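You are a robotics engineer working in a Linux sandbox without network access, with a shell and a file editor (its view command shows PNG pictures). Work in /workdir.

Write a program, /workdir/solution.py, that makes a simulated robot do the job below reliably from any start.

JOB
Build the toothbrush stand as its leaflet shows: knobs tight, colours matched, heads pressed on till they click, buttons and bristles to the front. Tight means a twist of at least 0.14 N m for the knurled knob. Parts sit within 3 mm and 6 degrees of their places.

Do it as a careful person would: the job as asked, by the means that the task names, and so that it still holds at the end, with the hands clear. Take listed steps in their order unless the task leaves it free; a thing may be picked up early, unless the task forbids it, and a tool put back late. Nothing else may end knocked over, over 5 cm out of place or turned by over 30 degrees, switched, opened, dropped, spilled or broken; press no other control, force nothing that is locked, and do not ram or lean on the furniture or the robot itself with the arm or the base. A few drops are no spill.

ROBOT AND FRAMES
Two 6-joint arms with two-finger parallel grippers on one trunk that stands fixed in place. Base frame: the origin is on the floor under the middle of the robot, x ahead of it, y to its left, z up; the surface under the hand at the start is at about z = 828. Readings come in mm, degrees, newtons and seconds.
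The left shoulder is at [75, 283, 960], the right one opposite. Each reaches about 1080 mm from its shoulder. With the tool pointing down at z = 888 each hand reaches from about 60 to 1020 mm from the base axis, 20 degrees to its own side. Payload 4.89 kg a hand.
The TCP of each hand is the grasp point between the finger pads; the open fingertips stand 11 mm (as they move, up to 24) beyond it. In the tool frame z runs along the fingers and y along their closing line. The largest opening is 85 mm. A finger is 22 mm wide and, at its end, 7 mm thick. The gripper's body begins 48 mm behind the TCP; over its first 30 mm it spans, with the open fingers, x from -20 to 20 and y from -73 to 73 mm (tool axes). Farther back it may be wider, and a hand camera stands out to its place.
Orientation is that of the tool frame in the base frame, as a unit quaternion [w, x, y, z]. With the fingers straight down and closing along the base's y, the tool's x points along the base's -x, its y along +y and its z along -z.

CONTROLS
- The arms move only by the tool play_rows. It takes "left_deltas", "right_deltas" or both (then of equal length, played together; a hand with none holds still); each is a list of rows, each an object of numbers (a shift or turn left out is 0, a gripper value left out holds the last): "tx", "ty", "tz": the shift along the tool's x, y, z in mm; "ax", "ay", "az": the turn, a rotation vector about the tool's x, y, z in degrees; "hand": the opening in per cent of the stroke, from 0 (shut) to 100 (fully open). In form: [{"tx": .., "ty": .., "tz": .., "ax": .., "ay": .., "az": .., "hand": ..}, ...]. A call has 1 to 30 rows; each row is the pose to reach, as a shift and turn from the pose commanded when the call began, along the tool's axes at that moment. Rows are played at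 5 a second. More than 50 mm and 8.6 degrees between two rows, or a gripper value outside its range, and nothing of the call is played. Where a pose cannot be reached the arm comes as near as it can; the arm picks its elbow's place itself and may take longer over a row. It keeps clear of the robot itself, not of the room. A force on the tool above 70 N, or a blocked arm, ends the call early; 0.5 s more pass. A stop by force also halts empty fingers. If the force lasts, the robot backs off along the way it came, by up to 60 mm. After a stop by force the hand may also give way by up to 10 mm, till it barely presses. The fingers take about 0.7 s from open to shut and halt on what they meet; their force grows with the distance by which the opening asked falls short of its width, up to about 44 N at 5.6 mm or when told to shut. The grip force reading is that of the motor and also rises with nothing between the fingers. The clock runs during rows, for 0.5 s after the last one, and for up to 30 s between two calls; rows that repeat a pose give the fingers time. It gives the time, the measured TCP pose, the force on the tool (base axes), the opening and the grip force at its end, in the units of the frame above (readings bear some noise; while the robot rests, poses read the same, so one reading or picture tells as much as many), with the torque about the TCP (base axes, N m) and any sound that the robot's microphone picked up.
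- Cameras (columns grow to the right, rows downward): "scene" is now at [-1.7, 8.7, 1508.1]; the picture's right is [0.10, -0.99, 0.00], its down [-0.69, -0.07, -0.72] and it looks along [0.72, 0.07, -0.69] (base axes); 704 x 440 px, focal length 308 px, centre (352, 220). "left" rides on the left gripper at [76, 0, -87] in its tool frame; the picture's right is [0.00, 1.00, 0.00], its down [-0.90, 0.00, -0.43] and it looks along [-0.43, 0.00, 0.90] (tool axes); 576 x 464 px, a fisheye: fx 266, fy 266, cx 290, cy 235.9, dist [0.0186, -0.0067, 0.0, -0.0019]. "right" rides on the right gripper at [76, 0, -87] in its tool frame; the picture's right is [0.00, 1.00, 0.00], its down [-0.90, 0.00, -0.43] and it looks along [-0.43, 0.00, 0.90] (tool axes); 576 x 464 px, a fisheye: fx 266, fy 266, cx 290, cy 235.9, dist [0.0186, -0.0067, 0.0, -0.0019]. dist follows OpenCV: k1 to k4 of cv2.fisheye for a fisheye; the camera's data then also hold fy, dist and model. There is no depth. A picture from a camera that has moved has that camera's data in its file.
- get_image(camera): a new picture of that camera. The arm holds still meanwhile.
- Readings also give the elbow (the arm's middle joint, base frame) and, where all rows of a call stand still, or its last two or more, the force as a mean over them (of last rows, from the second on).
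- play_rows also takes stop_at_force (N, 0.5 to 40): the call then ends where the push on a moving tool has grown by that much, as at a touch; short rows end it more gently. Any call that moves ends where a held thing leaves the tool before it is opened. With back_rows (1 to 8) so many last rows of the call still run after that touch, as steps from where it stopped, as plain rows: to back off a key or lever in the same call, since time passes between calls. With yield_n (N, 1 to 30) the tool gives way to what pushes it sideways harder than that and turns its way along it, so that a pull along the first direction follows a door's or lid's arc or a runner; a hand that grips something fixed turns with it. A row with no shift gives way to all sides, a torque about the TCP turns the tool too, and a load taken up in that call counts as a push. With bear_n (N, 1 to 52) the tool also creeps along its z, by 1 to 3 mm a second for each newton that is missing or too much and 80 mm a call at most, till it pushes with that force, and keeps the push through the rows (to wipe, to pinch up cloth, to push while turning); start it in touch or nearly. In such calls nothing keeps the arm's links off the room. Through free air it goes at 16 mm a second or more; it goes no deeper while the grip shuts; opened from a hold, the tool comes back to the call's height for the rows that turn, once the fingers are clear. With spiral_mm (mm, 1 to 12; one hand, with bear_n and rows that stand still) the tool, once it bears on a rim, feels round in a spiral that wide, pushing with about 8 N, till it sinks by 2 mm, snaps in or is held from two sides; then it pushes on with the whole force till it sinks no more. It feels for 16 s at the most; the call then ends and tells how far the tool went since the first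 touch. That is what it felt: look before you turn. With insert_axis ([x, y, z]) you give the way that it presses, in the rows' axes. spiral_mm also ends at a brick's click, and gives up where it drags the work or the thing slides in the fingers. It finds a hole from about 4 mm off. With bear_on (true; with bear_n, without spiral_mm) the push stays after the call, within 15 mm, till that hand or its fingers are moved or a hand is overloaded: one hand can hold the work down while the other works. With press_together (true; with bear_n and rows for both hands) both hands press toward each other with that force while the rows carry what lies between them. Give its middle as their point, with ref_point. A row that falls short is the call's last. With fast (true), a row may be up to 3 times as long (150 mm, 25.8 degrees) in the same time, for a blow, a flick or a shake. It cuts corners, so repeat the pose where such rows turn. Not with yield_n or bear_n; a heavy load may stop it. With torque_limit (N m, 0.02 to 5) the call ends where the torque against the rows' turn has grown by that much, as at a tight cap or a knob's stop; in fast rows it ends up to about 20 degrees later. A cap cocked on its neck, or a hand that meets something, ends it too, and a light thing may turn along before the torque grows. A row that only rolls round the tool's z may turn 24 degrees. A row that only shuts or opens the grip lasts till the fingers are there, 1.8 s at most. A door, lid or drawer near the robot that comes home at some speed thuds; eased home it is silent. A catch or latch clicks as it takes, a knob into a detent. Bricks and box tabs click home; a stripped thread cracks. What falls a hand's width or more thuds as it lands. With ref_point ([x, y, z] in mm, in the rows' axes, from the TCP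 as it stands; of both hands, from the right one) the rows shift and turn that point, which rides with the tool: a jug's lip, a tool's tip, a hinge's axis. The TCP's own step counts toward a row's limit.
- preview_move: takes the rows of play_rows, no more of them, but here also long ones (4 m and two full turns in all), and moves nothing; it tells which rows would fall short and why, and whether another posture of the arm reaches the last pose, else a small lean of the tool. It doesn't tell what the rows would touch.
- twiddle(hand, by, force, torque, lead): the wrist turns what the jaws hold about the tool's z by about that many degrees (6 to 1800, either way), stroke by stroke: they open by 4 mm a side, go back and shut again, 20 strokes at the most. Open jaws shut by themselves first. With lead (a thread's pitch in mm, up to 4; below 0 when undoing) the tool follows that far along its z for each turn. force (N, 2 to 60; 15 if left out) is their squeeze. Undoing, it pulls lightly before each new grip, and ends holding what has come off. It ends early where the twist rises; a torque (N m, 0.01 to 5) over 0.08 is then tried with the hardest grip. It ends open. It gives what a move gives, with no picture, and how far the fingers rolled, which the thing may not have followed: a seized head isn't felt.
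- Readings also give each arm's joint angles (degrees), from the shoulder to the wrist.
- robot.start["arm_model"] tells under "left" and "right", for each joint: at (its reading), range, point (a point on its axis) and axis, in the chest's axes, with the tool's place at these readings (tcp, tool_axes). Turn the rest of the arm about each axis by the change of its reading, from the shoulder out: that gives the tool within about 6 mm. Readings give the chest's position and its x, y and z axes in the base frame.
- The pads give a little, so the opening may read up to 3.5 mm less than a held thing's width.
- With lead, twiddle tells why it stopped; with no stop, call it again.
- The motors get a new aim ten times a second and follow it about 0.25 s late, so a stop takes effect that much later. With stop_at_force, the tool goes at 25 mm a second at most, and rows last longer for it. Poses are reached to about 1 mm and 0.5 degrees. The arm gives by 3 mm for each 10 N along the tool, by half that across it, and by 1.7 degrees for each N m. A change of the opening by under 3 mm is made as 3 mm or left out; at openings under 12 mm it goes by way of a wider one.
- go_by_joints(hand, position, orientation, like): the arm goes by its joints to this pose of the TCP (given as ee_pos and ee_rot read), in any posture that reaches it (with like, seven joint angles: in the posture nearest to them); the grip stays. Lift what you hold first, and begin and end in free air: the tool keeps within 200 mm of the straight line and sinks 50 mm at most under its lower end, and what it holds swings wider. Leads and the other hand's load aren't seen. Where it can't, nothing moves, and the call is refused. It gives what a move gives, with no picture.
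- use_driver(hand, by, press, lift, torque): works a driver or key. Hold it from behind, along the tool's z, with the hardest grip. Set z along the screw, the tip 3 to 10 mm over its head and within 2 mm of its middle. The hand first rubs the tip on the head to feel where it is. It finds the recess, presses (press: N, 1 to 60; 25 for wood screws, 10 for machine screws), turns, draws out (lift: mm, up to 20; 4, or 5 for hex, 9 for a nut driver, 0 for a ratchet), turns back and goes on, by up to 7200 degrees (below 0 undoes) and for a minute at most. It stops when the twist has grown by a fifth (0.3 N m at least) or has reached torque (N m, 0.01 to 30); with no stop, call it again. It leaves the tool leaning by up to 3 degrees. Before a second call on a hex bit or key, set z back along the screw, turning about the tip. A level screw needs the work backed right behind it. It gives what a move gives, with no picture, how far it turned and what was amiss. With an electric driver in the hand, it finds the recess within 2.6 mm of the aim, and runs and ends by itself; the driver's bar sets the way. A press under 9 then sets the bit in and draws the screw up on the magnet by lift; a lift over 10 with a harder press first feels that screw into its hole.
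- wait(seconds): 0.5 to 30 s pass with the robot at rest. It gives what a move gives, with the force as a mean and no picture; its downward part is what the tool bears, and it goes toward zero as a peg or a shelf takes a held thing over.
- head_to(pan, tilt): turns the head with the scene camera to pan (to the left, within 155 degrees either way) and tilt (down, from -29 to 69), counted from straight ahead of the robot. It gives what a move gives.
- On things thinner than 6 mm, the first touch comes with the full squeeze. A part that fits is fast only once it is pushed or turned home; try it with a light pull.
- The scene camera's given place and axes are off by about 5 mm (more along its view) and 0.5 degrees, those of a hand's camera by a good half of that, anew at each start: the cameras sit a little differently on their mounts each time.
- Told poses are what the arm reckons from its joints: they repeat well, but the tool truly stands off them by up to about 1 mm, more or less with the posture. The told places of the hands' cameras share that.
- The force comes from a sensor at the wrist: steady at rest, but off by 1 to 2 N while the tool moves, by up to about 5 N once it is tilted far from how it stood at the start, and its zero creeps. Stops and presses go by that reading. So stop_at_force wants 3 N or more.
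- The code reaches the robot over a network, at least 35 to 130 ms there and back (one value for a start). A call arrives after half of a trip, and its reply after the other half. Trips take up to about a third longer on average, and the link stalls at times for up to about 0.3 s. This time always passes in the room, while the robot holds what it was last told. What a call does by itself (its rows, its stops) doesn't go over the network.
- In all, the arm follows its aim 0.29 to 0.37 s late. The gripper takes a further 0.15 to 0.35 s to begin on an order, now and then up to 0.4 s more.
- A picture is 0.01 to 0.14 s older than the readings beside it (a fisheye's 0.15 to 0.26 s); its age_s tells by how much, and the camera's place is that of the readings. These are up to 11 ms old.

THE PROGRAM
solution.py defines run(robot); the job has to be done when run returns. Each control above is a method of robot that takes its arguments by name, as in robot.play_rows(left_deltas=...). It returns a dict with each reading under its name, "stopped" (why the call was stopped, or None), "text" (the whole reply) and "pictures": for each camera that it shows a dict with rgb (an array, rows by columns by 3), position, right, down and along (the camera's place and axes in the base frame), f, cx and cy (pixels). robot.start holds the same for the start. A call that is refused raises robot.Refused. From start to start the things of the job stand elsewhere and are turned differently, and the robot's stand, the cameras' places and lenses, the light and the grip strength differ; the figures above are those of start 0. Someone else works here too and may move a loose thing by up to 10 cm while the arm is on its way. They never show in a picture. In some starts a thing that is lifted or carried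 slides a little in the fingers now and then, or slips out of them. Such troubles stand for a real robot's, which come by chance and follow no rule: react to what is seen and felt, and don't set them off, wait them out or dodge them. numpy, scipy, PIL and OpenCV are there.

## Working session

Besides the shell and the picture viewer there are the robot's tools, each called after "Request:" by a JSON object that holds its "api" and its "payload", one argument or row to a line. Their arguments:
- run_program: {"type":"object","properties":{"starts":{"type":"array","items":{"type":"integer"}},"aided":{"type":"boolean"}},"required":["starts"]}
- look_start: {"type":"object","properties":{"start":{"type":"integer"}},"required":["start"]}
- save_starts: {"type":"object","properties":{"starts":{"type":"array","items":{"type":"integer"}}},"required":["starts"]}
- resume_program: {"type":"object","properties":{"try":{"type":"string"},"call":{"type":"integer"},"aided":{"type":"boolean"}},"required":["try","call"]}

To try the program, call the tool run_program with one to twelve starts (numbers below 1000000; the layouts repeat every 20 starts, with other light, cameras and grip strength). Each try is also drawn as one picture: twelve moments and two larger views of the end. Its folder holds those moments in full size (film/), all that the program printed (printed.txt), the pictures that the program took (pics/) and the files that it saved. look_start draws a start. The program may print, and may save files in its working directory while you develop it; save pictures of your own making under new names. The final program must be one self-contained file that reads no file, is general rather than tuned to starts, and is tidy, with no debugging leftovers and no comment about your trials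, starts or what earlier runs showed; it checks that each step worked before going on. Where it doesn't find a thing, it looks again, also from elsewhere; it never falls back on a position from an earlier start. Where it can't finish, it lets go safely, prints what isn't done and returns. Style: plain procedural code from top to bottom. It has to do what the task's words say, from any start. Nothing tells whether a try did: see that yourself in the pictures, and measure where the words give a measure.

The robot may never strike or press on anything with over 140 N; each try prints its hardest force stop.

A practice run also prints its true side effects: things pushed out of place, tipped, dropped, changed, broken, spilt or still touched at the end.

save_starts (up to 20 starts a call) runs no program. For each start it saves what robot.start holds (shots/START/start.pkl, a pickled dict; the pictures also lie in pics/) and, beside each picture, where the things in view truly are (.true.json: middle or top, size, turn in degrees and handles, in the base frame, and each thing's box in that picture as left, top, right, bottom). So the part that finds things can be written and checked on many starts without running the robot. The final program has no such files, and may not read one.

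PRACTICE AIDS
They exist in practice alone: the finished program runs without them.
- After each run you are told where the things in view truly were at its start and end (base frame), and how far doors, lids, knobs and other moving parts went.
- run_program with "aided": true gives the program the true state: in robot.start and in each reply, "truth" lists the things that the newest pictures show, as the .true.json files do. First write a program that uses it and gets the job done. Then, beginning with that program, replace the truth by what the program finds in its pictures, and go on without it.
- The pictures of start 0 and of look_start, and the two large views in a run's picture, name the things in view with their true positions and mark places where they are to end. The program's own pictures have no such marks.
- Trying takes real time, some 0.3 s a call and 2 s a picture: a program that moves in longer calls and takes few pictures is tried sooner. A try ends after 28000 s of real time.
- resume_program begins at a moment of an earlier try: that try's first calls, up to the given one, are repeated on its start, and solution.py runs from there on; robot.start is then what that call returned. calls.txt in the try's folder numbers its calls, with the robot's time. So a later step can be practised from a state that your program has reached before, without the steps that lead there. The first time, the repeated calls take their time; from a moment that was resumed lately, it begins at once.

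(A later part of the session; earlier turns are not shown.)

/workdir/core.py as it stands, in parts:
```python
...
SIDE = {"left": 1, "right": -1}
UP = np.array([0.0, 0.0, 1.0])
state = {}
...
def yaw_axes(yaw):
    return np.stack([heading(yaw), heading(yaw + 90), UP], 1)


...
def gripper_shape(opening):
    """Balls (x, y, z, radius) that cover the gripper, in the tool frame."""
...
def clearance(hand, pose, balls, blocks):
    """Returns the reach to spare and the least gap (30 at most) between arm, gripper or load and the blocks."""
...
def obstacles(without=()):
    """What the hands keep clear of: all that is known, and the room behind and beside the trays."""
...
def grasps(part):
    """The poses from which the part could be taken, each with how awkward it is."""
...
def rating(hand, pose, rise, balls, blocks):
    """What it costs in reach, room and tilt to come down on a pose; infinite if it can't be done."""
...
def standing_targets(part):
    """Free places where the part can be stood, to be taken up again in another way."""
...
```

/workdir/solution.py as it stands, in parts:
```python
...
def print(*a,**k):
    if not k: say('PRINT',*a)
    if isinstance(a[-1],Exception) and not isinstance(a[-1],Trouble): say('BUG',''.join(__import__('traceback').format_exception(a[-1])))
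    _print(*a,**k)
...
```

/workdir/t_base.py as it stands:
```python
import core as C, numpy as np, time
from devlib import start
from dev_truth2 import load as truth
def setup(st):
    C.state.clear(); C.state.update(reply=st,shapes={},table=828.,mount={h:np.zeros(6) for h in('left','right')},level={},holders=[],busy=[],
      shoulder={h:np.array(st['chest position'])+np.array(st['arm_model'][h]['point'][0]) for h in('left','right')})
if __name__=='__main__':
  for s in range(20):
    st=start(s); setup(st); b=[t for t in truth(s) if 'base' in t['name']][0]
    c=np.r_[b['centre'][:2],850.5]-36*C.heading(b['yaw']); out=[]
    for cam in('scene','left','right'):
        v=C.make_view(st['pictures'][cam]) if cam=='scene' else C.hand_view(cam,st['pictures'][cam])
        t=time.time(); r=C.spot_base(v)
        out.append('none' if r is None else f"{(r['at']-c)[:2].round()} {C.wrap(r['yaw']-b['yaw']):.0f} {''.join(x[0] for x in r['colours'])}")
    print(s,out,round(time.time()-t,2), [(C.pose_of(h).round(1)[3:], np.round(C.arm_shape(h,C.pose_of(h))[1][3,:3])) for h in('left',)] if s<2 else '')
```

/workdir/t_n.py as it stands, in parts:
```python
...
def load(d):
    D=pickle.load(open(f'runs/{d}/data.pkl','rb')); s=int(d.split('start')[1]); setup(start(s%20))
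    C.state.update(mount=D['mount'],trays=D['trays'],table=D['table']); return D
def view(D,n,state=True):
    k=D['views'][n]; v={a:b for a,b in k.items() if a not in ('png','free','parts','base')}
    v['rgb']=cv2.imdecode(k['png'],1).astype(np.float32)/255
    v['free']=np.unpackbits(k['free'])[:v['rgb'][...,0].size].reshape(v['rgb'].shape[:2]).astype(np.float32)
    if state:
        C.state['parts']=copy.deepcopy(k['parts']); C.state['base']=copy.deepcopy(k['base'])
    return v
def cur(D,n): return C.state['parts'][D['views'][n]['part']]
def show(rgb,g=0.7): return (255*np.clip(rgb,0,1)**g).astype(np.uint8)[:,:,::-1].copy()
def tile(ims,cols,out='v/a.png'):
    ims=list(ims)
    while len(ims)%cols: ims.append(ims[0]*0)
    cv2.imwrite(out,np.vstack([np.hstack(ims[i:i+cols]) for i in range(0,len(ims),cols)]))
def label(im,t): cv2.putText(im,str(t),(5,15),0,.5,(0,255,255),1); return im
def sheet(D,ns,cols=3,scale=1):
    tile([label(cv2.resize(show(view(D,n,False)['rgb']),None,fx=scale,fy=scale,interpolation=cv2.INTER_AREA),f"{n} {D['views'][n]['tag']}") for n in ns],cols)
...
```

```bash
cd /workdir && for s in 1 5 9 10 7 6; do echo "== $s"; sed -n '/DROPPED/,$p' runs/037_start$s/out.txt | cut -c1-220 | head -22; done
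```

```text
== 1
 166.0 DROPPED plate [633.4, 69.4, 959.3, 81.9, -0.1] F=[0.8, -0.4, 0.6] op=0.0 [([628.0, 69.0, 832.0], -95.0, 0)]
 166.0   ! travel dev drop 
 166.0 PRINT Mishap: dev drop
 166.0 RECOVER [633.4, 69.4, 959.3, 81.9, -0.1] F=[0.8, -0.4, 0.6] op=0.0
 183.1  find plate True [626.9, 69.0, 827.9] err [-1.0, -0.0, -0.1] yaw 0.0 lean 0.9/0 0.55(309) v33
 203.7  find plate True [627.2, 69.2, 828.8] err [-0.8, 0.2, 0.8] yaw 0.1 lean 0.1/0 0.55(518) v38
 203.7  examined True err [-0.8, 0.2, 0.8] yaw 0.1 lean 0.1/0 [-0.0, -0.0, 1.0]
 203.7  plan None
 203.7  plan None
 203.7  plan None
 203.7  plan None
 203.7 PRINT Mishap: there is no way to take the plate
 203.7 RECOVER [662.9, 104.9, 940.6, -134.6, -25.0] F=[-2.1, -0.4, -0.9] op=84.8
 221.6  find plate True [627.1, 69.1, 828.3] err [-0.9, 0.1, 0.3] yaw 0.1 lean 0.0/0 0.55(309) v41
 242.2  find plate True [627.1, 69.3, 828.8] err [-0.9, 0.3, 0.8] yaw 0.1 lean 0.0/0 0.55(513) v46
 242.2  examined True err [-0.9, 0.3, 0.8] yaw 0.1 lean 0.0/0 [-0.0, -0.0, 1.0]
 242.2  plan None
 242.2  plan None
 242.2  plan None
 242.2  plan None
 242.2 PRINT Mishap: there is no way to take the plate
 242.2 RECOVER [662.5, 104.9, 941.4, -135.3, -24.9] F=[-1.4, -0.2, -1.0] op=84.8
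== 5
 160.9 DROPPED plate [689.8, 57.6, 959.7, 80.7, -0.4] F=[0.0, 0.1, 0.3] op=0.0 [([691.0, 92.0, 832.0], -100.0, 0)]
 160.9   ! travel dev drop 
 160.9 PRINT Mishap: dev drop
 160.9 RECOVER [689.8, 57.6, 959.7, 80.7, -0.4] F=[0.0, 0.1, 0.3] op=0.0
 177.8  find plate True [689.7, 91.1, 827.5] err [-1.3, -0.9, -0.5] yaw -0.2 lean 0.8/0 0.61(344) v33
 198.3  find plate True [689.8, 91.3, 828.9] err [-1.2, -0.7, 0.9] yaw -0.2 lean 0.1/0 0.52(486) v38
 198.3  examined True err [-1.2, -0.7, 0.9] yaw -0.2 lean 0.1/0 [-0.0, 0.0, 1.0]
 198.3  plan None
 198.3  plan None
 198.3  plan None
 198.3  plan None
 198.3 PRINT Mishap: there is no way to take the plate
 198.3 RECOVER [726.1, 126.3, 939.9, -135.2, -25.0] F=[0.0, 0.1, 0.2] op=85.0
 216.0  find plate True [689.8, 91.2, 827.3] err [-1.2, -0.8, -0.7] yaw -0.2 lean 0.1/0 0.60(340) v41
 236.3  find plate True [689.8, 91.4, 828.6] err [-1.2, -0.6, 0.6] yaw -0.2 lean 0.1/0 0.53(496) v46
 236.3  examined True err [-1.2, -0.6, 0.6] yaw -0.2 lean 0.1/0 [-0.0, 0.0, 1.0]
 236.3  plan None
 236.3  plan None
 236.3  plan None
 236.3  plan None
 236.3 PRINT Mishap: there is no way to take the plate
 236.3 RECOVER [725.3, 127.0, 940.0, -135.3, -25.0] F=[-0.1, -0.6, 0.1] op=85.0
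== 9
 159.4 DROPPED plate [607.0, 70.4, 959.5, 89.2, 0.4] F=[-0.2, -0.2, 0.1] op=0.0 [([603.0, 75.0, 832.0], -89.0, 0)]
 159.4   ! travel dev drop 
 159.4 PRINT Mishap: dev drop
 159.4 RECOVER [607.0, 70.4, 959.5, 89.2, 0.4] F=[-0.2, -0.2, 0.1] op=0.0
 176.5  find plate True [602.4, 75.5, 827.2] err [-0.5, 0.5, -0.8] yaw 0.5 lean 0.9/0 0.53(297) v33
 196.7  find plate True [602.4, 75.3, 828.6] err [-0.5, 0.3, 0.6] yaw 0.3 lean 1.0/0 0.53(501) v38
 196.7  examined True err [-0.5, 0.3, 0.6] yaw 0.3 lean 1.0/0 [0.02, 0.0, 1.0]
 196.7  plan None
 196.7  plan None
 196.7  plan None
 196.7  plan None
 196.7 PRINT Mishap: there is no way to take the plate
 196.7 RECOVER [638.5, 111.4, 939.9, -135.2, -24.8] F=[-1.0, 0.1, 0.1] op=85.0
 214.3  find plate True [602.4, 75.6, 827.6] err [-0.6, 0.6, -0.4] yaw 0.4 lean 0.2/0 0.52(295) v41
 234.3  find plate True [602.4, 75.5, 828.5] err [-0.6, 0.5, 0.5] yaw 0.3 lean 0.3/0 0.53(498) v46
 234.3  examined True err [-0.6, 0.5, 0.5] yaw 0.3 lean 0.3/0 [0.0, -0.0, 1.0]
 234.3  plan None
 234.3  plan None
 234.3  plan None
 234.3  plan None
 234.3 PRINT Mishap: there is no way to take the plate
 234.3 RECOVER [638.5, 112.0, 940.0, -134.9, -25.2] F=[-1.2, 0.7, 0.7] op=85.0
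== 10
 236.0 DROPPED plate [760.4, 124.3, 948.6, 89.4, 0.4] F=[-0.1, -0.5, 0.7] op=0.0 [([775.0, 126.0, 832.0], -90.0, 0)]
 236.0   ! travel dev drop 
 236.0 PRINT Mishap: dev drop
 236.0 RECOVER [760.4, 124.3, 948.6, 89.4, 0.4] F=[-0.1, -0.5, 0.7] op=0.0
 252.8  find plate True [774.3, 124.6, 827.3] err [-0.7, -1.4, -0.7] yaw 0.3 lean 0.2/0 0.63(353) v43
 273.2  find plate True [774.4, 125.0, 828.9] err [-0.6, -1.0, 0.9] yaw 0.1 lean 0.2/0 0.60(564) v48
 273.2  examined True err [-0.6, -1.0, 0.9] yaw 0.1 lean 0.2/0 [0.0, 0.0, 1.0]
 273.2  plan None
 273.2  plan None
 273.2  plan None
 273.2  plan None
 273.2 PRINT Mishap: there is no way to take the plate
 273.2 RECOVER [791.7, 167.3, 1030.0, -134.8, -25.1] F=[1.3, -1.2, -0.4] op=85.0
 290.8  find plate True [774.5, 124.7, 828.3] err [-0.5, -1.3, 0.3] yaw 0.3 lean 0.1/0 0.58(327) v51
 311.4  find plate True [774.5, 125.3, 828.8] err [-0.5, -0.7, 0.8] yaw 0.1 lean 0.2/0 0.60(562) v56
 311.4  examined True err [-0.5, -0.7, 0.8] yaw 0.1 lean 0.2/0 [0.0, 0.0, 1.0]
 311.4  plan None
 311.4  plan None
 311.4  plan None
 311.4  plan None
 311.4 PRINT Mishap: there is no way to take the plate
 311.4 RECOVER [792.0, 166.4, 1030.8, -135.2, -24.9] F=[0.7, -1.1, -0.7] op=85.0
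== 7
 172.7 DROPPED plate [604.6, 104.3, 968.8, 86.1, 0.0] F=[-0.2, -0.4, -1.2] op=0.0 [([628.0, 141.0, 890.0], -101.0, 17)]
 172.7   ! travel dev drop 
 172.7 PRINT Mishap: dev drop
 172.7 RECOVER [604.6, 104.3, 968.8, 86.1, 0.0] F=[-0.2, -0.4, -1.2] op=0.0
 190.4  find plate False 0.0  0.08(40) v34
 190.4  find plate True [627.3, 142.9, 887.8] err [-0.8, 0.7, 1.6] yaw 0.2 lean 16.8/17 0.59(335) v34
 211.7  find plate False [627.3, 142.9, 887.8] err [-0.8, 0.7, 1.6] yaw 0.2 lean 16.8/17 0.10(91) v39
 211.7  find plate False [627.3, 142.9, 887.8] err [-0.8, 0.7, 1.6] yaw 0.2 lean 16.8/17 0.13(121) v39
 211.7  lying plate False [627.3, 142.9, 887.8]  err [-0.8, 0.7, 1.6] yaw 0.2 lean 16.8/17  v39
 211.7  examined False err [-0.8, 0.7, 1.6] yaw 0.2 lean 16.8/17 [-0.0, -0.29, 0.96]
 211.7  lying plate False [627.3, 142.9, 887.8]  err [-0.8, 0.7, 1.6] yaw 0.2 lean 16.8/17  v39
 225.0  find plate False 0.0  0.06(33) v42
 225.0  find plate False 0.0  0.13(57) v42
 225.0  lying plate False 0.0    v42
 236.4  find plate False 0.0  0.08(41) v45
 236.4  find plate False 0.0  0.07(36) v45
 236.4  lying plate False 0.0    v45
 247.7  find plate False 0.0  0.07(36) v48
 247.7  find plate True [626.6, 142.5, 888.5] err [-1.4, 0.4, 2.3] yaw -0.3 lean 16.2/17 0.53(300) v48
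 269.1  find plate False [626.6, 142.5, 888.5] err [-1.4, 0.4, 2.3] yaw -0.3 lean 16.2/17 0.08(77) v53
 269.1  find plate False [626.6, 142.5, 888.5] err [-1.4, 0.4, 2.3] yaw -0.3 lean 16.2/17 0.04(36) v53
 269.1  lying plate False [626.6, 142.5, 888.5]  err [-1.4, 0.4, 2.3] yaw -0.3 lean 16.2/17  v53
== 6
 160.8 DROPPED plate [655.6, 75.3, 936.6, 64.8, -0.2] F=[0.3, -0.2, -0.1] op=0.0 [([630.0, 119.0, 856.0], -109.0, 50)]
 160.8   ! travel dev drop 
 160.8 PRINT Mishap: dev drop
 160.8 RECOVER [655.6, 75.3, 936.6, 64.8, -0.2] F=[0.3, -0.2, -0.1] op=0.0
 177.2  find plate False 0.0  0.26(148) v33
 177.2  find plate False 0.0  0.07(26) v33
 177.2  lying plate False 0.0    v33
 188.0  find plate False 0.0  0.37(208) v36
 188.0  find plate False 0.0  0.06(32) v36
 188.0  lying plate False 0.0    v36
 199.0  find plate False 0.0  0.16(58) v39
 199.0  find plate False 0.0  0.06(28) v39
 199.0  lying plate False 0.0    v39
 209.9  find plate False 0.0  0.23(131) v42
 209.9  find plate False 0.0  0.07(29) v42
 209.9  lying plate False 0.0    v42
 220.6  find plate True [630.1, 119.4, 853.8] err [-2.2, 1.0, 1.0] yaw 0.7 lean 36.6/50 0.48(256) v45
 240.8  find plate False [630.1, 119.4, 853.8] err [-2.2, 1.0, 1.0] yaw 0.7 lean 36.6/50 0.15(141) v50
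 240.8  find plate False [630.1, 119.4, 853.8] err [-2.2, 1.0, 1.0] yaw 0.7 lean 36.6/50 0.02(20) v50
 240.8  lying plate False [630.1, 119.4, 853.8]  err [-2.2, 1.0, 1.0] yaw 0.7 lean 36.6/50  v50
 240.8  examined False err [-2.2, 1.0, 1.0] yaw 0.7 lean 36.6/50 [-0.58, 0.14, 0.8]
 240.8  lying plate False [630.1, 119.4, 853.8]  err [-2.2, 1.0, 1.0] yaw 0.7 lean 36.6/50  v50
```

```bash
cd /workdir && cat > t_z.py <<'EOF'
from t_n import *
from core import *
for run,n in (('037_start1',39),('037_start5',39),('037_start9',39),('037_start10',49)):
    D=load(run); v=view(D,n); state.update(edge=D['edge'],holders=D['holders'],working='left'); p=cur(D,n)
    k=D['views'][n-1]; t=[t for t in k['truth'] if 'plate' in t['name']][0]
    p.update(at=np.array(t['centre'])-4*UP,axes=yaw_axes(t['yaw']),cramped=True)
    print(run,p['at'],state['edge'],state['table'],state['base']['at'],[state['trays'][h]['at'] for h in SIDE])
    for pose,c in grasps(p): print(pose.round(1),round(c,1),[np.round(clearance(h,pose,gripper_shape(38),obstacles([p])),1) for h in SIDE],[rating(h,pose,40,gripper_shape(38),obstacles([p])) for h in SIDE])
    print(standing_targets(p))
EOF
python3 t_z.py
```

```text
037_start1 [628.  69. 828.] 573.2166394655105 828.4237029949312 [703.0218293   59.38125948 850.92370301] [array([722.21663947, 351.57214859, 828.42370299]), array([ 704.15251503, -312.38285279,  829.31882879])]
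[ 628.    69.   855.4 -185.     0. ] 3.4 [array([25.7,  4.1]), array([-227.2,    4.1])] [np.float64(0.0), inf]
[628.   69.  855.4 175.    0. ] 3.1 [array([-125.7,    4.1]), array([127.2,   4.1])] [inf, np.float64(0.0)]
[628.   69.  855.4  -5.   -0. ] 0.0 [array([240.4,   4.1]), array([159.2,   4.1])] [np.float64(0.0), np.float64(0.0)]
[]
037_start5 [691.  92. 828.] 621.8440208834552 827.8310206812262 [757.78065608  46.26226581 850.33102068] [array([748.84402088, 403.74763636, 827.83102068]), array([ 763.23555675, -239.6715831 ,  827.68014187])]
[ 691.   92.  855. -190.    0.] 3.6 [array([-17. ,   4.3]), array([-247.8,    4.3])] [inf, inf]
[691.  92. 855. 170.   0.] 2.9 [array([-83. ,   4.3]), array([96.5,  4.3])] [inf, np.float64(0.0)]
[691.  92. 855. -10.  -0.] 0.0 [array([197.4,   4.3]), array([96.5,  4.3])] [np.float64(0.0), np.float64(0.0)]
[]
037_start9 [603.  75. 828.] 569.439795171599 827.3324361367961 [678.1425374   68.92924688 849.83243615] [array([710.43979517, 348.41024276, 827.33243614]), array([ 689.09492038, -298.30581254,  827.97218889])]
[ 603.   75.  855. -179.    0.] 3.2 [array([57. ,  4.8]), array([-204.3,    4.8])] [np.float64(0.0), inf]
[603.  75. 855. 181.   0.] 3.3 [array([-157. ,    4.8]), array([104.3,   4.8])] [inf, np.float64(0.0)]
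[603.  75. 855.   1.  -0.] 0.0 [array([264.6,   4.8]), array([173.8,   4.8])] [np.float64(0.0), np.float64(0.0)]
[]
037_start10 [775. 126. 828.] 571.8536724610008 827.8385266041471 [696.59253486 123.07936122 850.33852658] [array([708.85367246, 400.22554832, 827.8385266 ]), array([ 711.98794122, -255.38143965,  828.0122501 ])]
[ 775.  126.  855. -180.    0.] 3.2 [array([11.8,  4.3]), array([-194. ,    4.3])] [np.float64(0.8776265537440509), inf]
[775. 126. 855. 180.   0.] 3.2 [array([-111.8,    4.3]), array([9.6, 4.3])] [inf, inf]
[775. 126. 855.   0.  -0.] 0.0 [array([135.6,   4.3]), array([9.6, 4.3])] [np.float64(0.0), inf]
[]
```

```bash
cd /workdir && cat src/f_find.py
```

```text
# ---------------------------------------------------------------- finding the parts

def blend(views, grid, name):
    """How well the named colour fits at the grid's points, averaged over the views that see them."""
    total, seen = 0.03, 0.1
    for view in views:
        free = sample(view, grid, "free")
        total, seen = total + sample(view, grid, name) * free, seen + free
    return smooth(total / seen, 1)


def floor_grid(centre, spread, cell):
    grid = level_grid(centre, spread, spread, cell)
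    grid[..., 2] = floor_under(grid)
    return grid


def peaks(grid, score, apart, least):
    """The best few places on a grid, some way apart."""
    score, found = score.copy(), []
    while len(found) < 6 and score.max() > least:
        found.append((grid.reshape(-1, 3)[score.argmax()].copy(), score.max()))
        score[np.linalg.norm((grid - found[-1][0])[..., :2], axis=2) < apart] = -1
    return found


def spot_tray(views, near, colour):
    """A tray of the given colour."""
    grid = level_grid(np.r_[near[:2], state["table"] + TRAY_RIM - 4], 270, 300, 3.0)
    inside = blend(views, grid, colour)
    outside = 1 - inside
    rim = [(sign * TRAY_HALF[0], across, sign, 0) for sign in (-1, 1) for across in (-80, -50, -20, 10, 30)]
    rim += [(along, -TRAY_HALF[1], 0, -1) for along in range(-105, 106, 30)]
    probes = [(layer, along + out * x, across + out * y)
              for along, across, x, y in rim for layer, out in ((inside, -7), (outside, 6))]
    at, yaw, score = match(grid, probes, range(-120, -59, 2))
    return {"at": np.r_[at[:2], state["table"]], "yaw": yaw} if score > 0.7 else None


def bare_reach(views, point, way, least):
    """How far from a point the counter, followed from some way off, stays bare in a direction."""
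    grid = level_grid(np.array([least + 54.0, 0, 0]), 54, 70, 2.0)
    bare = blend(views, point + grid @ yaw_axes(way).T, "wood").mean(1)
    return grid[np.argmax(np.r_[bare[:-1] < 0.7, True]), 0, 0] - 3


def spot_plate(views, near, spread):
    """Where the plate may be if it lies level, its foot as high as the given point."""
    grid = level_grid(near + UP * SIZE["plate"][1], spread + 130, spread + 130, 2.5)
    wood = blend(views, grid, "bamboo")
    bare = 1 - wood
    probes = [(wood, along, across) for along in (-115, -92, -45, 0, 45, 92, 115) for across in (-19, 19)]
    probes += [(bare, along, across) for along in (-92, -30, 30, 92) for across in (-31, 31)]
    probes += [(bare, along, across) for along in (-127, 127) + DISCS for across in (-4, 4)]
    at, yaw, score = match(grid, probes, range(-180, 0, 3))
    return [(at - UP * SIZE["plate"][1], yaw_axes(yaw))] if score > 0.6 else []


def body_likeness(views, part, feet, axis):
    """How well a handle, head or beaker with its foot at each of the points fits the views."""
    profile = np.array(PROFILE[part["kind"]])
    colour = part.get("colour", "teal")
    heights = {"handle": (35, 55, 108, 122), "head": (4, 14, 26), "beaker": (8, 42, 78)}[part["kind"]]
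    total, seen = 0.0, 0.3
    for view in views:
        for height in heights:
            centres = feet + height * axis
            aside = unit(np.cross(axis, centres - view["place"]))
            inner, outer = 0.5 * np.interp(height, *profile.T) * aside, (SIZE[part["kind"]][0] + 5) * aside
            fit = sum(sample(view, centres + side * inner, colour) - 0.7 * sample(view, centres + side * outer, colour)
                      for side in (-1, 1)) / 2
            free = sample(view, centres, "free")
            total, seen = total + fit * free, seen + free
    return smooth(total / seen, 1)


def top_likeness(views, kind, feet):
    """How well the top of a spacer, knob or beaker with its foot at each of the points fits the views.

    A steel top is brighter than the tray, and less colourful than the counter.
    """
    cell = feet[1, 0, 0] - feet[0, 0, 0]
    inner, outer = {"spacer": (3.9, 7.8), "knob": (-1, 9.7), "beaker": (23.5, 28.0)}[kind]
    radii = np.linalg.norm(level_grid(np.zeros(3), round(outer + 3), round(outer + 3), cell), axis=2)
    pattern = (np.clip(outer - radii + 0.5, 0, 1) * np.clip(radii - inner + 0.5, 0, 1)).astype(np.float32)
    pattern -= pattern.mean()
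    tops, total, seen = feet + UP * SIZE[kind][1], 0.01, 0.04
    for view in views:
        free, rgb = sample(view, tops, "free"), sample(view, tops)
        if kind == "beaker":
            marks = [rgb[..., 1] * sample(view, tops, "teal")]
        else:
            marks = [rgb.min(2), np.clip(0.6 - 1.2 * np.ptp(rgb, axis=2), 0, 1) ** 2]
        total, seen = total + np.sqrt(np.clip(marks, 0, 0.75)) * free, seen + free
    scores = []
    for layer in total / seen:
        picture = np.pad(layer.astype(np.float32), len(pattern) // 2, mode="edge")
        contrast = cv2.matchTemplate(picture, pattern, cv2.TM_CCORR) / (pattern ** 2).sum()
        scores.append(cv2.matchTemplate(picture, pattern, cv2.TM_CCOEFF_NORMED) * np.clip(contrast / 0.12, 0, 1))
    return np.where(floor_under(feet) == state["table"] + TRAY_FLOOR, scores[0], np.max(scores, 0))


def ruled_out(part, at, axes):
    """Whether the part, put there, would be inside something else or where it was twice sought in vain.

    The light tray and the things at the back of the counter are too easily taken for steel parts.
    """
    points = at + np.outer((0.5, 0.75), axes[:, 2]) * SIZE[part["kind"]][1]
    if part["kind"] in ("spacer", "knob") and (distances(points, tray_block("right")[None]).min() < 12
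                                               or points[0, 0] > state["edge"] + BARE_DEPTH):
        return True
    return (distances(points, obstacles([part])).min() < -2
            or sum(np.linalg.norm(points[0] - miss) < 8 for miss in part.get("missed", ())) > 1)


def spot_upright(views, part, near, spread, perches):
    """Where the part may stand, on the floor or at any of the given heights above it; the likeliest place first."""
    kind, found = part["kind"], []
    slim = kind in ("handle", "head")
    for perch in perches:
        feet = floor_grid(near, spread + SIZE[kind][0] + 4, 2.0 if slim else 1.0) + UP * perch
        likeness = body_likeness(views, part, feet, UP) if slim else top_likeness(views, kind, feet)
        found += peaks(feet, likeness, SIZE[kind][0] + 5, 0.25 if kind in PROFILE else 0.4)
    axes = yaw_axes(yaw_of(part) if "axes" in part else -90.0)
    return [(foot, axes) for foot, _ in sorted(found, key=lambda peak: -peak[1])]


def find_upright(views, part, near, spread, perches=(0,)):
    """Looks for the part standing near a point; notes where it is and returns whether it was found."""
    kind = part["kind"]
    if kind == "plate":
        guesses = spot_plate(views, near, spread)
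        play = (8, 8, 15, 8, 8, 5) if part.get("fallen") and len(views) > 1 else (8, 8, 5, 0.3, 0.3, 5)
    else:
        guesses = spot_upright(views, part, near, spread, perches)
        if part.get("lost") and "at" in part and upright(part):
            guesses.append((part["at"].copy(), part["axes"]))
        play = (8, 8, 4, 6, 6, 0) if kind == "beaker" and part.get("fallen") else (8, 8, 4 * (len(perches) > 1), 0, 0, 0)
    steel, lost = kind in ("spacer", "knob"), part.get("lost")
    fits = [fit_outline(views, outline_of(dict(part, axes=axes)), at, axes, play, (3, 1.5) if steel else (8, 4, 2))
            for at, axes in guesses]
    least = ({"spacer": 0.6, "knob": 0.52, "head": 0.52} if lost else {"handle": 0.3}).get(kind, 0.4)
    fits = [fit for fit in fits if fit[2] > least and not ruled_out(part, *fit[:2])]
    if fits:
        if lost or "at" in part:
            fits.sort(key=lambda fit: 0.01 * np.linalg.norm(fit[0] - part.get("at", fit[0])) - fit[2])
        at, axes, _, _ = fits[0]
        if kind != "plate" and at[2] < floor_under(at) + 3:
            at[2] = floor_under(at)
        part.update(at=at, axes=axes)
    return bool(fits)


def find_standing(views, part, near, spread):
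    """Looks for the part near a point, where it may also have come to rest on a rim or on the stand."""
    if part["kind"] == "plate":
        return any(find_upright(views, part, np.r_[near[:2], state["table"] + height], spread) for height in (12, 88))
    return find_upright(views, part, near, spread, (0, 7, 14))


def streak_likeness(layers, kind, direction):
    """How well the streaky shine of a spacer or knob that lies that way fits each view's layers at each point."""
    length, half = SIZE[kind][1], {"spacer": 5.0, "knob": 7.5}[kind]
    offsets = level_grid(np.zeros(3), length // 2 + 14, length // 2 + 14, 1.0) @ yaw_axes(direction)
    along, across = np.abs(offsets[..., 0]), np.abs(offsets[..., 1])
    zones = [(along < length / 2 - 1) & (across < half) & (side * offsets[..., 1] >= 0) & (end * offsets[..., 0] >= 0)
             for side in (-1, 1) for end in (-1, 1)]
    zones.append((np.abs(along - length / 2 - 9) < 4) & (across < half))
    zones.append((along < length / 2) & (np.abs(across - half - 9) < 2))
    c, s, _ = heading(direction)
    total, seen = 0.0, 0.3
    for slope_x, slope_y, grey, free in layers:
        crosswise, lengthwise = np.minimum(np.abs([slope_y * c - slope_x * s, slope_x * c + slope_y * s]) / 0.12, 1)
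        total, seen = total + (crosswise - 1.5 * lengthwise) * grey * free, seen + free
    means = [cv2.filter2D((total / seen).astype(np.float32), -1, (zone / zone.sum()).astype(np.float32)) for zone in zones]
    return np.min(means[:4], 0) - np.maximum(np.max(means[4:], 0), 0)


def spot_lying(views, part, near, spread):
    """Where the part may lie on its side: its middle and the way its axis points."""
    kind = part["kind"]
    radius, length = SIZE[kind]
    grid = floor_grid(near, spread + length / 2, 2.0 if kind in PROFILE else 1.0) + UP * radius
    if kind not in PROFILE:
        layers = []
        for view in views:
            slopes = np.gradient(smooth(np.sqrt(np.clip(sample(view, grid).mean(2), 0, 1)), 0.6))
            layers.append((*slopes, sample(view, grid, "grey"), sample(view, grid, "free")))
        directions = np.arange(0, 180, 6 if kind == "spacer" else 10)
        scores = np.array([streak_likeness(layers, kind, direction) for direction in directions])
        ways = directions[scores.argmax(0)].ravel()
        return [(at, ways[np.linalg.norm(grid - at, axis=2).argmin()], score)
                for at, score in peaks(grid, scores.max(0), length, 0.13)]
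    heights, radii = np.array(PROFILE[kind]).T
    inside = blend(views, grid, part.get("colour", "teal"))
    outside = 1 - inside
    probes = [(outside, height - length / 2, across) for height in (-7, heights[-1] + 12) for across in (-3, 0, 3)]
    for height in np.linspace(4, heights[-1] - 4, 7):
        for side in (-1, 1):
            radius = np.interp(height, heights, radii)
            probes.append((inside, height - length / 2, side * 0.5 * radius))
            probes.append((outside, height - length / 2, side * (radius + 5)))
    found = []
    for _ in range(3):
        at, direction, score = match(grid, probes, range(0, 360, 6))
        if score < 0.68:
            break
        found.append((at, direction, score))
        inside[np.linalg.norm((grid - at)[..., :2], axis=2) < length / 2] = 0
    return found


def find_lying(views, part, near, spread):
    """Looks for the part lying near a point; notes where it is and returns whether it was found."""
    kind = part["kind"]
    length, found = SIZE[kind][1], []
    guesses = spot_lying(views, part, near, spread) if kind != "plate" else []
    if kind in PROFILE and "at" in part and not upright(part):
        guesses.insert(0, (middle_of(part), bearing(part["axes"][:, 2]), 1.0))
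    for middle, direction, _ in guesses:
        axes = lying_axes(direction)
        fits = [(middle - axes[:, 2] * length / 2, axes, 1.0, 0)]
        if kind in PROFILE:
            other_end = fits[0][0] + axes[:, 2] * (PROFILE[kind][-1][0] + 2), lying_axes(direction + 180)
            fits = [fit_outline(views, outline_of(dict(part, axes=axes)), *guess, (8, 8, 6, 10, 10, 10), (8, 5, 3, 1.5))
                    for guess in (fits[0][:2], other_end)]
        found.append(max(fits, key=lambda fit: fit[3]))
    found = [fit for fit in found if fit[2] > 0.45 and not ruled_out(part, *fit[:2])]
    if found:
        at, axes, _, _ = max(found, key=lambda fit: fit[2])
        part.update(at=at, axes=axes)
    return bool(found)


def end_darkness(views, part, height):
    """How dark the middle of one end of a part looks, from 0 to 1; middling if no view shows that end."""
    outward = part["axes"][:, 2] * (1 if height else -1)
    centre = part["at"] + height * part["axes"][:, 2]
    points = circle(centre, 0.15 * SIZE[part["kind"]][0], 8, part["axes"])[0][None]
    around = circle(centre, 0.65 * SIZE[part["kind"]][0], 16, part["axes"])[0][None]
    if part["kind"] == "beaker":
        around = circle(middle_of(part), SIZE["beaker"][0], 16, part["axes"])[0][None]
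    shares = [sample(view, points).mean() / (np.median(sample(view, around).mean(2)) + 0.02) for view in views
              if unit(view["place"] - centre) @ outward > 0.3 and sample(view, points, "free").min() > 0.5]
    return 1 - min(np.median(shares), 1) if shares else 0.3


def bristle_yaw(views, part):
    """The yaw of an upright head, from its blue bristles or, if glare bleaches them, from the shape of its brush."""
    ways = np.array([heading(angle) for angle in range(0, 360, 2)])
    grid = part["at"] + np.array([60, 61.5, 63])[:, None, None] * UP + 10 * ways
    total, seen = 0.0, 0.2
    for view in views:
        weight = sample(view, grid, "free") * np.clip(4 * (unit(view["place"] - grid) * ways).sum(2) - 0.6, 0, 1)
        total, seen = total + (sample(view, grid, "bristle") * weight).sum(0), seen + weight.sum(0)
    share = total / seen
    score = np.mean([np.roll(share, step) for step in range(-9, 10)], 0) - np.mean(
        [np.roll(share, side * step) for step in range(14, 24) for side in (-1, 1)], 0)
    if score.max() < 0.15:
        fits = [fit_outline(views, brush_outline, part["at"], yaw_axes(yaw), (1, 1, 1, 0, 0, 12), (2, 1.2))
                for yaw in range(0, 360, 15)]
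        return bearing(max(fits, key=lambda fit: fit[3])[1][:, 0])
    steps = score.argmax() + np.arange(-15, 16)
    weights = np.maximum(share[steps % 180] - 0.25 * score.max(), 0)
    return wrap(2 * (weights @ steps) / weights.sum() + 90)


def label_yaw(views, part):
    """The yaw of an upright handle; None if the views do not show its button and label."""
    def outline(*seen):
        return [limbs(*seen, PROFILE["handle"], 66) + (part["colour"], None)] + label_outline(*seen)

    best, most = None, 20
    for view, turn in itertools.product(views, range(-45, 46, 15)):
        sight = unit(view["place"] - middle_of(part))
        if sight[2] < 0.92:
            at, axes, _, _ = fit_outline([view], outline, part["at"], yaw_axes(bearing(sight) + 90 + turn),
                                         (1.5, 1.5, 1.5, 0.5, 0.5, 15), (2.5, 2, 1.2))
            count = fit_outline([view], label_outline, at, axes, np.zeros(6), (1.2,))[3]
            if count > most and -axes[:, 1] @ heading(bearing(sight)) > 0.6:
                best, most = bearing(axes[:, 0]), count
    return best
```

```bash
cd /workdir && python3 - <<'EOF'
from t_n import *
ims=[]
for run,ns in (('037_start6',(29,30,31,46)),('037_start7',(32,35,37))):
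    D=load(run)
    for n in ns: ims.append(label(cv2.resize(show(view(D,n,False)['rgb']),None,fx=.7,fy=.7,interpolation=cv2.INTER_AREA),f"{run} {n} {D['views'][n]['tag']}"))
tile(ims,4)
D=load('037_start6')
for n,k in enumerate(D['views']):
    t=[(t['centre'],t['tilt']) for t in k['truth'] or [] if 'beaker' in t['name']]
    if n>20 and n<34: print(n,k['time'],k['tag'],t)
EOF
```

```text
21 75.1 look_around/survey_tray [([646.0, 272.0, 874.0], 0)]
22 78.3 look_around/survey_tray [([646.0, 272.0, 874.0], 0)]
23 82.1 look_around/survey_tray [([646.0, 272.0, 874.0], 0)]
24 87.0 look_again/take [([709.0, 262.0, 874.0], 0)]
25 101.2 hover/insert [([710.0, 201.0, 865.0], 103)]
26 110.1 advance/install [([710.0, 201.0, 865.0], 103)]
27 113.7 look_again/take [([710.0, 201.0, 865.0], 103)]
28 132.0 hover/insert [([682.0, 126.0, 856.0], 90)]
29 140.7 advance/install [([682.0, 126.0, 856.0], 90)]
30 145.6 look_again/take [([682.0, 126.0, 856.0], 90)]
31 169.5 look_around/search [([682.0, 126.0, 856.0], 90)]
32 172.8 look_around/search [([682.0, 126.0, 856.0], 90)]
33 177.2 look_around/search [([682.0, 126.0, 856.0], 90)]
```

View /workdir/v/a.png

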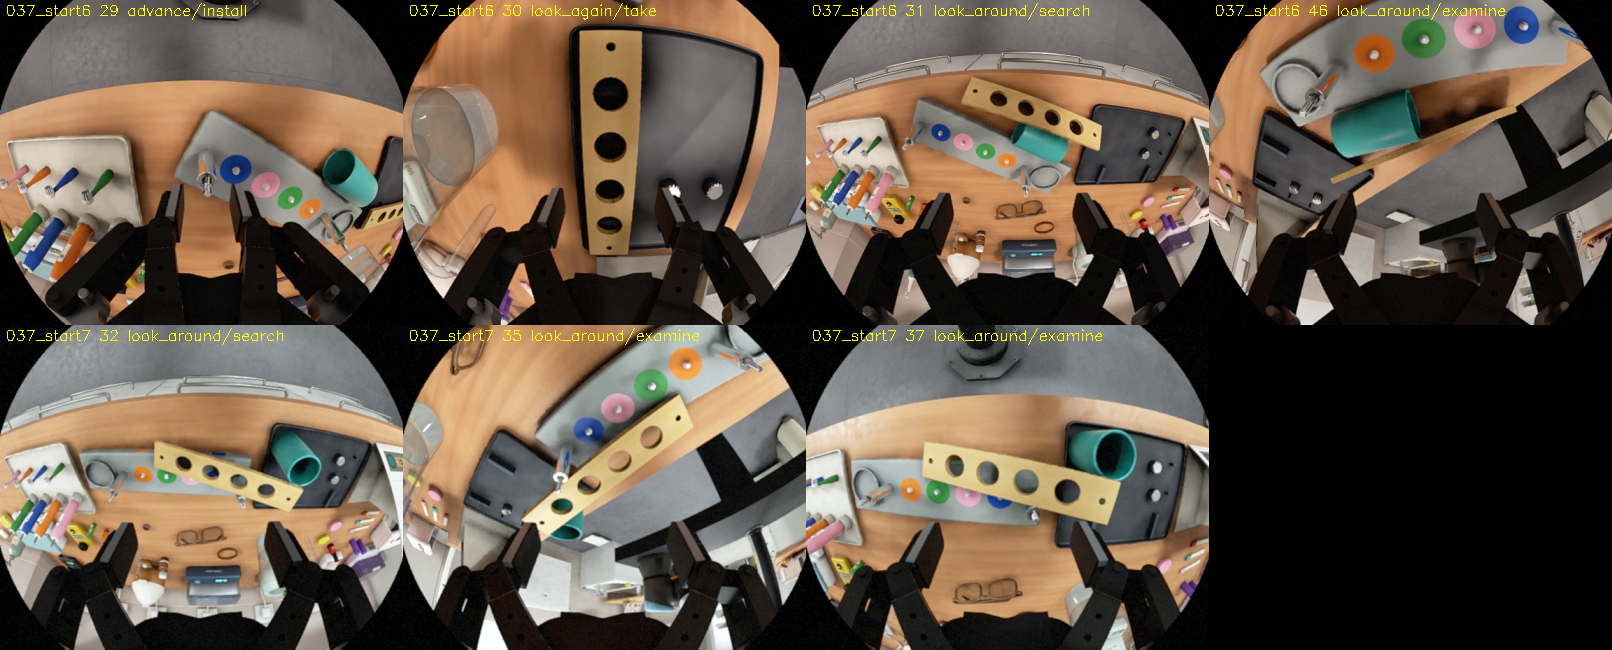

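```bash
cd /workdir && sed -n '/INSTALL/,/DROPPED/p' runs/037_start6/out.txt | cut -c1-220 | head -14; python3 - <<'EOF'
from t_n import *
D=load('037_start6'); sheet(D,[24,25,26])
EOF
grep -n "" runs/037_start6/calls.txt | sed -n 28,44p | cut -c1-200
```

```text
  82.1 INSTALL spacer 106.0 cpu 7
  82.1  plan ('left', [644.0, 333.0, 879.0, -90.0, 0.0], -30, [751.0, 101.0, 851.0], 0)
  87.0  find spacer True [644.0, 333.7, 832.1] err [0.0, 0.7, 0.6] yaw 152.0 lean 0.0/0 0.96(46) v24
  87.0  find beaker False [645.7, 272.2, 832.1] err [-63.3, 10.2, 0.6] yaw 80.0 lean 0.0/0  v24
  92.0  took True [643.5, 333.6, 878.7, -90.0, 0.0] F=[0.4, -0.2, 0.6] op=16.0
 101.2  stand True [699.5, 7.9, 850.6] 61.38 1.00(192)
 101.2  grip [0.1, 0.8, 45.9] err [-0.6, 1.3, 0.8] yaw 151.1 lean 0.2/0 0.68(28) 0.63(26) 0.28(11) 0.27(11) 0.31(13) 0.88(36) v25
 102.5  poise miss [0.2, -0.2, 0.5] [749.7, 100.5, 973.4, -29.9, -0.1] F=[0.1, -0.4, -0.1] op=16.0
 106.6  down 4 N left 3.1 [749.0, 100.8, 896.5, -29.9, -0.1] F=[-0.1, -0.2, 1.0] op=16.0
 110.1  inspect spacer True True [-0.1, 0.1, 0.0] err [0.2, 1.0, 1.1] yaw -117.6 lean 0.0/0 z 0.0 0.79(38) v26
 110.1 INSTALL spacer -106.0 cpu 8
 110.1  plan ('left', [626.0, 415.0, 879.0, -0.0, 0.0], 0, [649.0, -85.0, 851.0], 0)
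 113.7  find spacer True [625.7, 415.2, 832.1] err [-0.3, 0.2, 0.6] yaw 39.0 lean 0.0/0 1.00(48) 0.50(9) v27
 113.7  find beaker False [645.7, 272.2, 832.1] err [-64.3, 71.2, 9.6] yaw 99.0 lean 0.0/103  v27
28:28 47.0 s get_image
29:29 49.4 s play_rows
30:30 49.4 s get_image
31:31 52.8 s play_rows
32:32 52.9 s get_image
33:33 55.2 s play_rows
34:34 55.3 s get_image
35:35 59.3 s play_rows
36:36 59.4 s get_image
37:37 62.6 s play_rows
38:38 62.6 s get_image
39:39 65.6 s play_rows
40:40 65.7 s get_image
41:41 69.3 s play_rows
42:42 69.4 s get_image
43:43 72.8 s play_rows
44:44 72.8 s get_image
```

View /workdir/v/a.png

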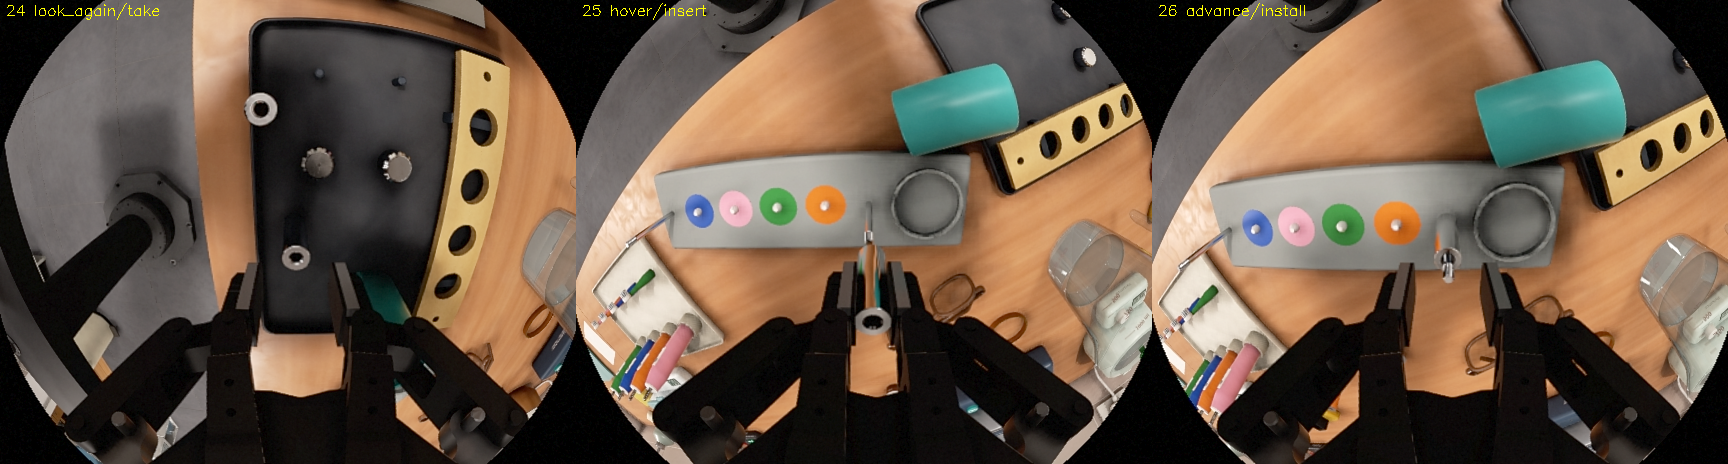

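```bash
cd /workdir && cat t_ev.py | head -40; python3 - <<'EOF'
import glob,re
tot=fal=0; runs=0; moved=[]
for f in sorted(glob.glob('runs/0[23]*_start*/out.txt')):
    t=open(f).read()
    if 'INSTALL spacer' not in t: continue
    t=t[t.index('INSTALL'):]; t=t.split('INSTALL beaker')[0]
    L=re.findall(r'find beaker (True|False).*',t); runs+=1
    tot+=len(L); fal+=L.count('False')
print(runs,tot,fal)
EOF
python3 t_ev.py 20 2>&1 | tail -40 | cut -c1-200
```

```text
import glob,re,os,sys
nom={'spacer':46,'plate':23,'knob':27,'handle':108,'head':56,'beaker':73}
n=0
for d in sorted(glob.glob('runs/0*_start*')):
    if not os.path.exists(d+'/out.txt') or not os.path.exists(d+'/solution.py'): continue
    src=open(d+'/solution.py').read()
    if int(d[5:8]) in(17,18,19,21) or int(d[5:8])<int(sys.argv[1]): continue
    L=open(d+'/out.txt').read().split('\n'); n+=1
    part=None; ev=[]; took=0
    for l in L:
        m=re.search(r'INSTALL (?:\w+ )?(\w+) -?\d',l)
        if m: part=m.group(1)
        if ' took ' in l: took=float(l[:6]); g0=None
        m=re.search(r' grip \[(.*?), (.*?), (.*?)\]',l)
        if m:
            r=(float(m.group(1))**2+float(m.group(3))**2)**.5
            if part in nom and abs(r-nom[part])>7: ev.append(f'slide {part} {r-nom[part]:.0f}')
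        if 'PRINT Mishap' in l:
            t=l.split('Mishap: ')[1]
            ev.append(f'SLIP {part} +{float(l[:6])-took:.0f}s' if 'held thing' in t or 'slipped' in t else f'moved {part}' if 'not where' in t or 'been moved' in t else '~'+t[:30])
    ok=any('stand is built' in l for l in L)
    ev=[e for i,e in enumerate(ev) if not i or e!=ev[i-1]]
    ev=[e for e in ev if e[0]!='~' and 'slide plate' not in e]
    if ev: print(d[5:],'OK' if ok else 'FAIL',ev[:6])
print(n)
79 300 85
020_start47 FAIL ['moved spacer']
020_start53 FAIL ['moved spacer']
022_start88 OK ['SLIP plate +4s']
022_start90 OK ['SLIP handle +12s', 'moved handle']
023_start95 OK ['SLIP handle +4s']
023_start99 OK ['moved knob']
024_start102 OK ['moved knob']
024_start106 OK ['moved knob']
025_start104 OK ['SLIP plate +4s', 'slide handle -7']
026_start111 FAIL ['moved spacer']
027_start118 FAIL ['SLIP plate +1s']
028_start123 FAIL ['slide beaker 27']
029_start128 OK ['SLIP plate +5s']
029_start129 OK ['moved knob']
030_start139 OK ['moved plate']
030_start140 FAIL ['SLIP plate +27s', 'moved knob', 'moved knob', 'moved handle', 'moved head', 'moved head']
030_start142 FAIL ['moved plate']
030_start143 OK ['SLIP plate +20s', 'moved knob']
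030_start150 OK ['moved spacer', 'slide spacer 12', 'SLIP plate +6s']
030_start151 OK ['SLIP plate +9s', 'SLIP plate +8s', 'moved knob', 'slide handle 21']
030_start152 FAIL ['SLIP plate +20s', 'moved handle', 'moved beaker']
030_start154 FAIL ['moved spacer']
032_start151 OK ['moved knob', 'slide handle 31', 'slide handle 17']
032_start154 FAIL ['SLIP plate +12s']
032_start201 OK ['SLIP plate +2s']
032_start209 OK ['SLIP plate +2s']
032_start213 FAIL ['moved knob']
036_start154 FAIL ['moved plate']
037_start10 FAIL ['moved spacer']
037_start17 FAIL ['slide spacer 13', 'slide spacer 12']
76
```

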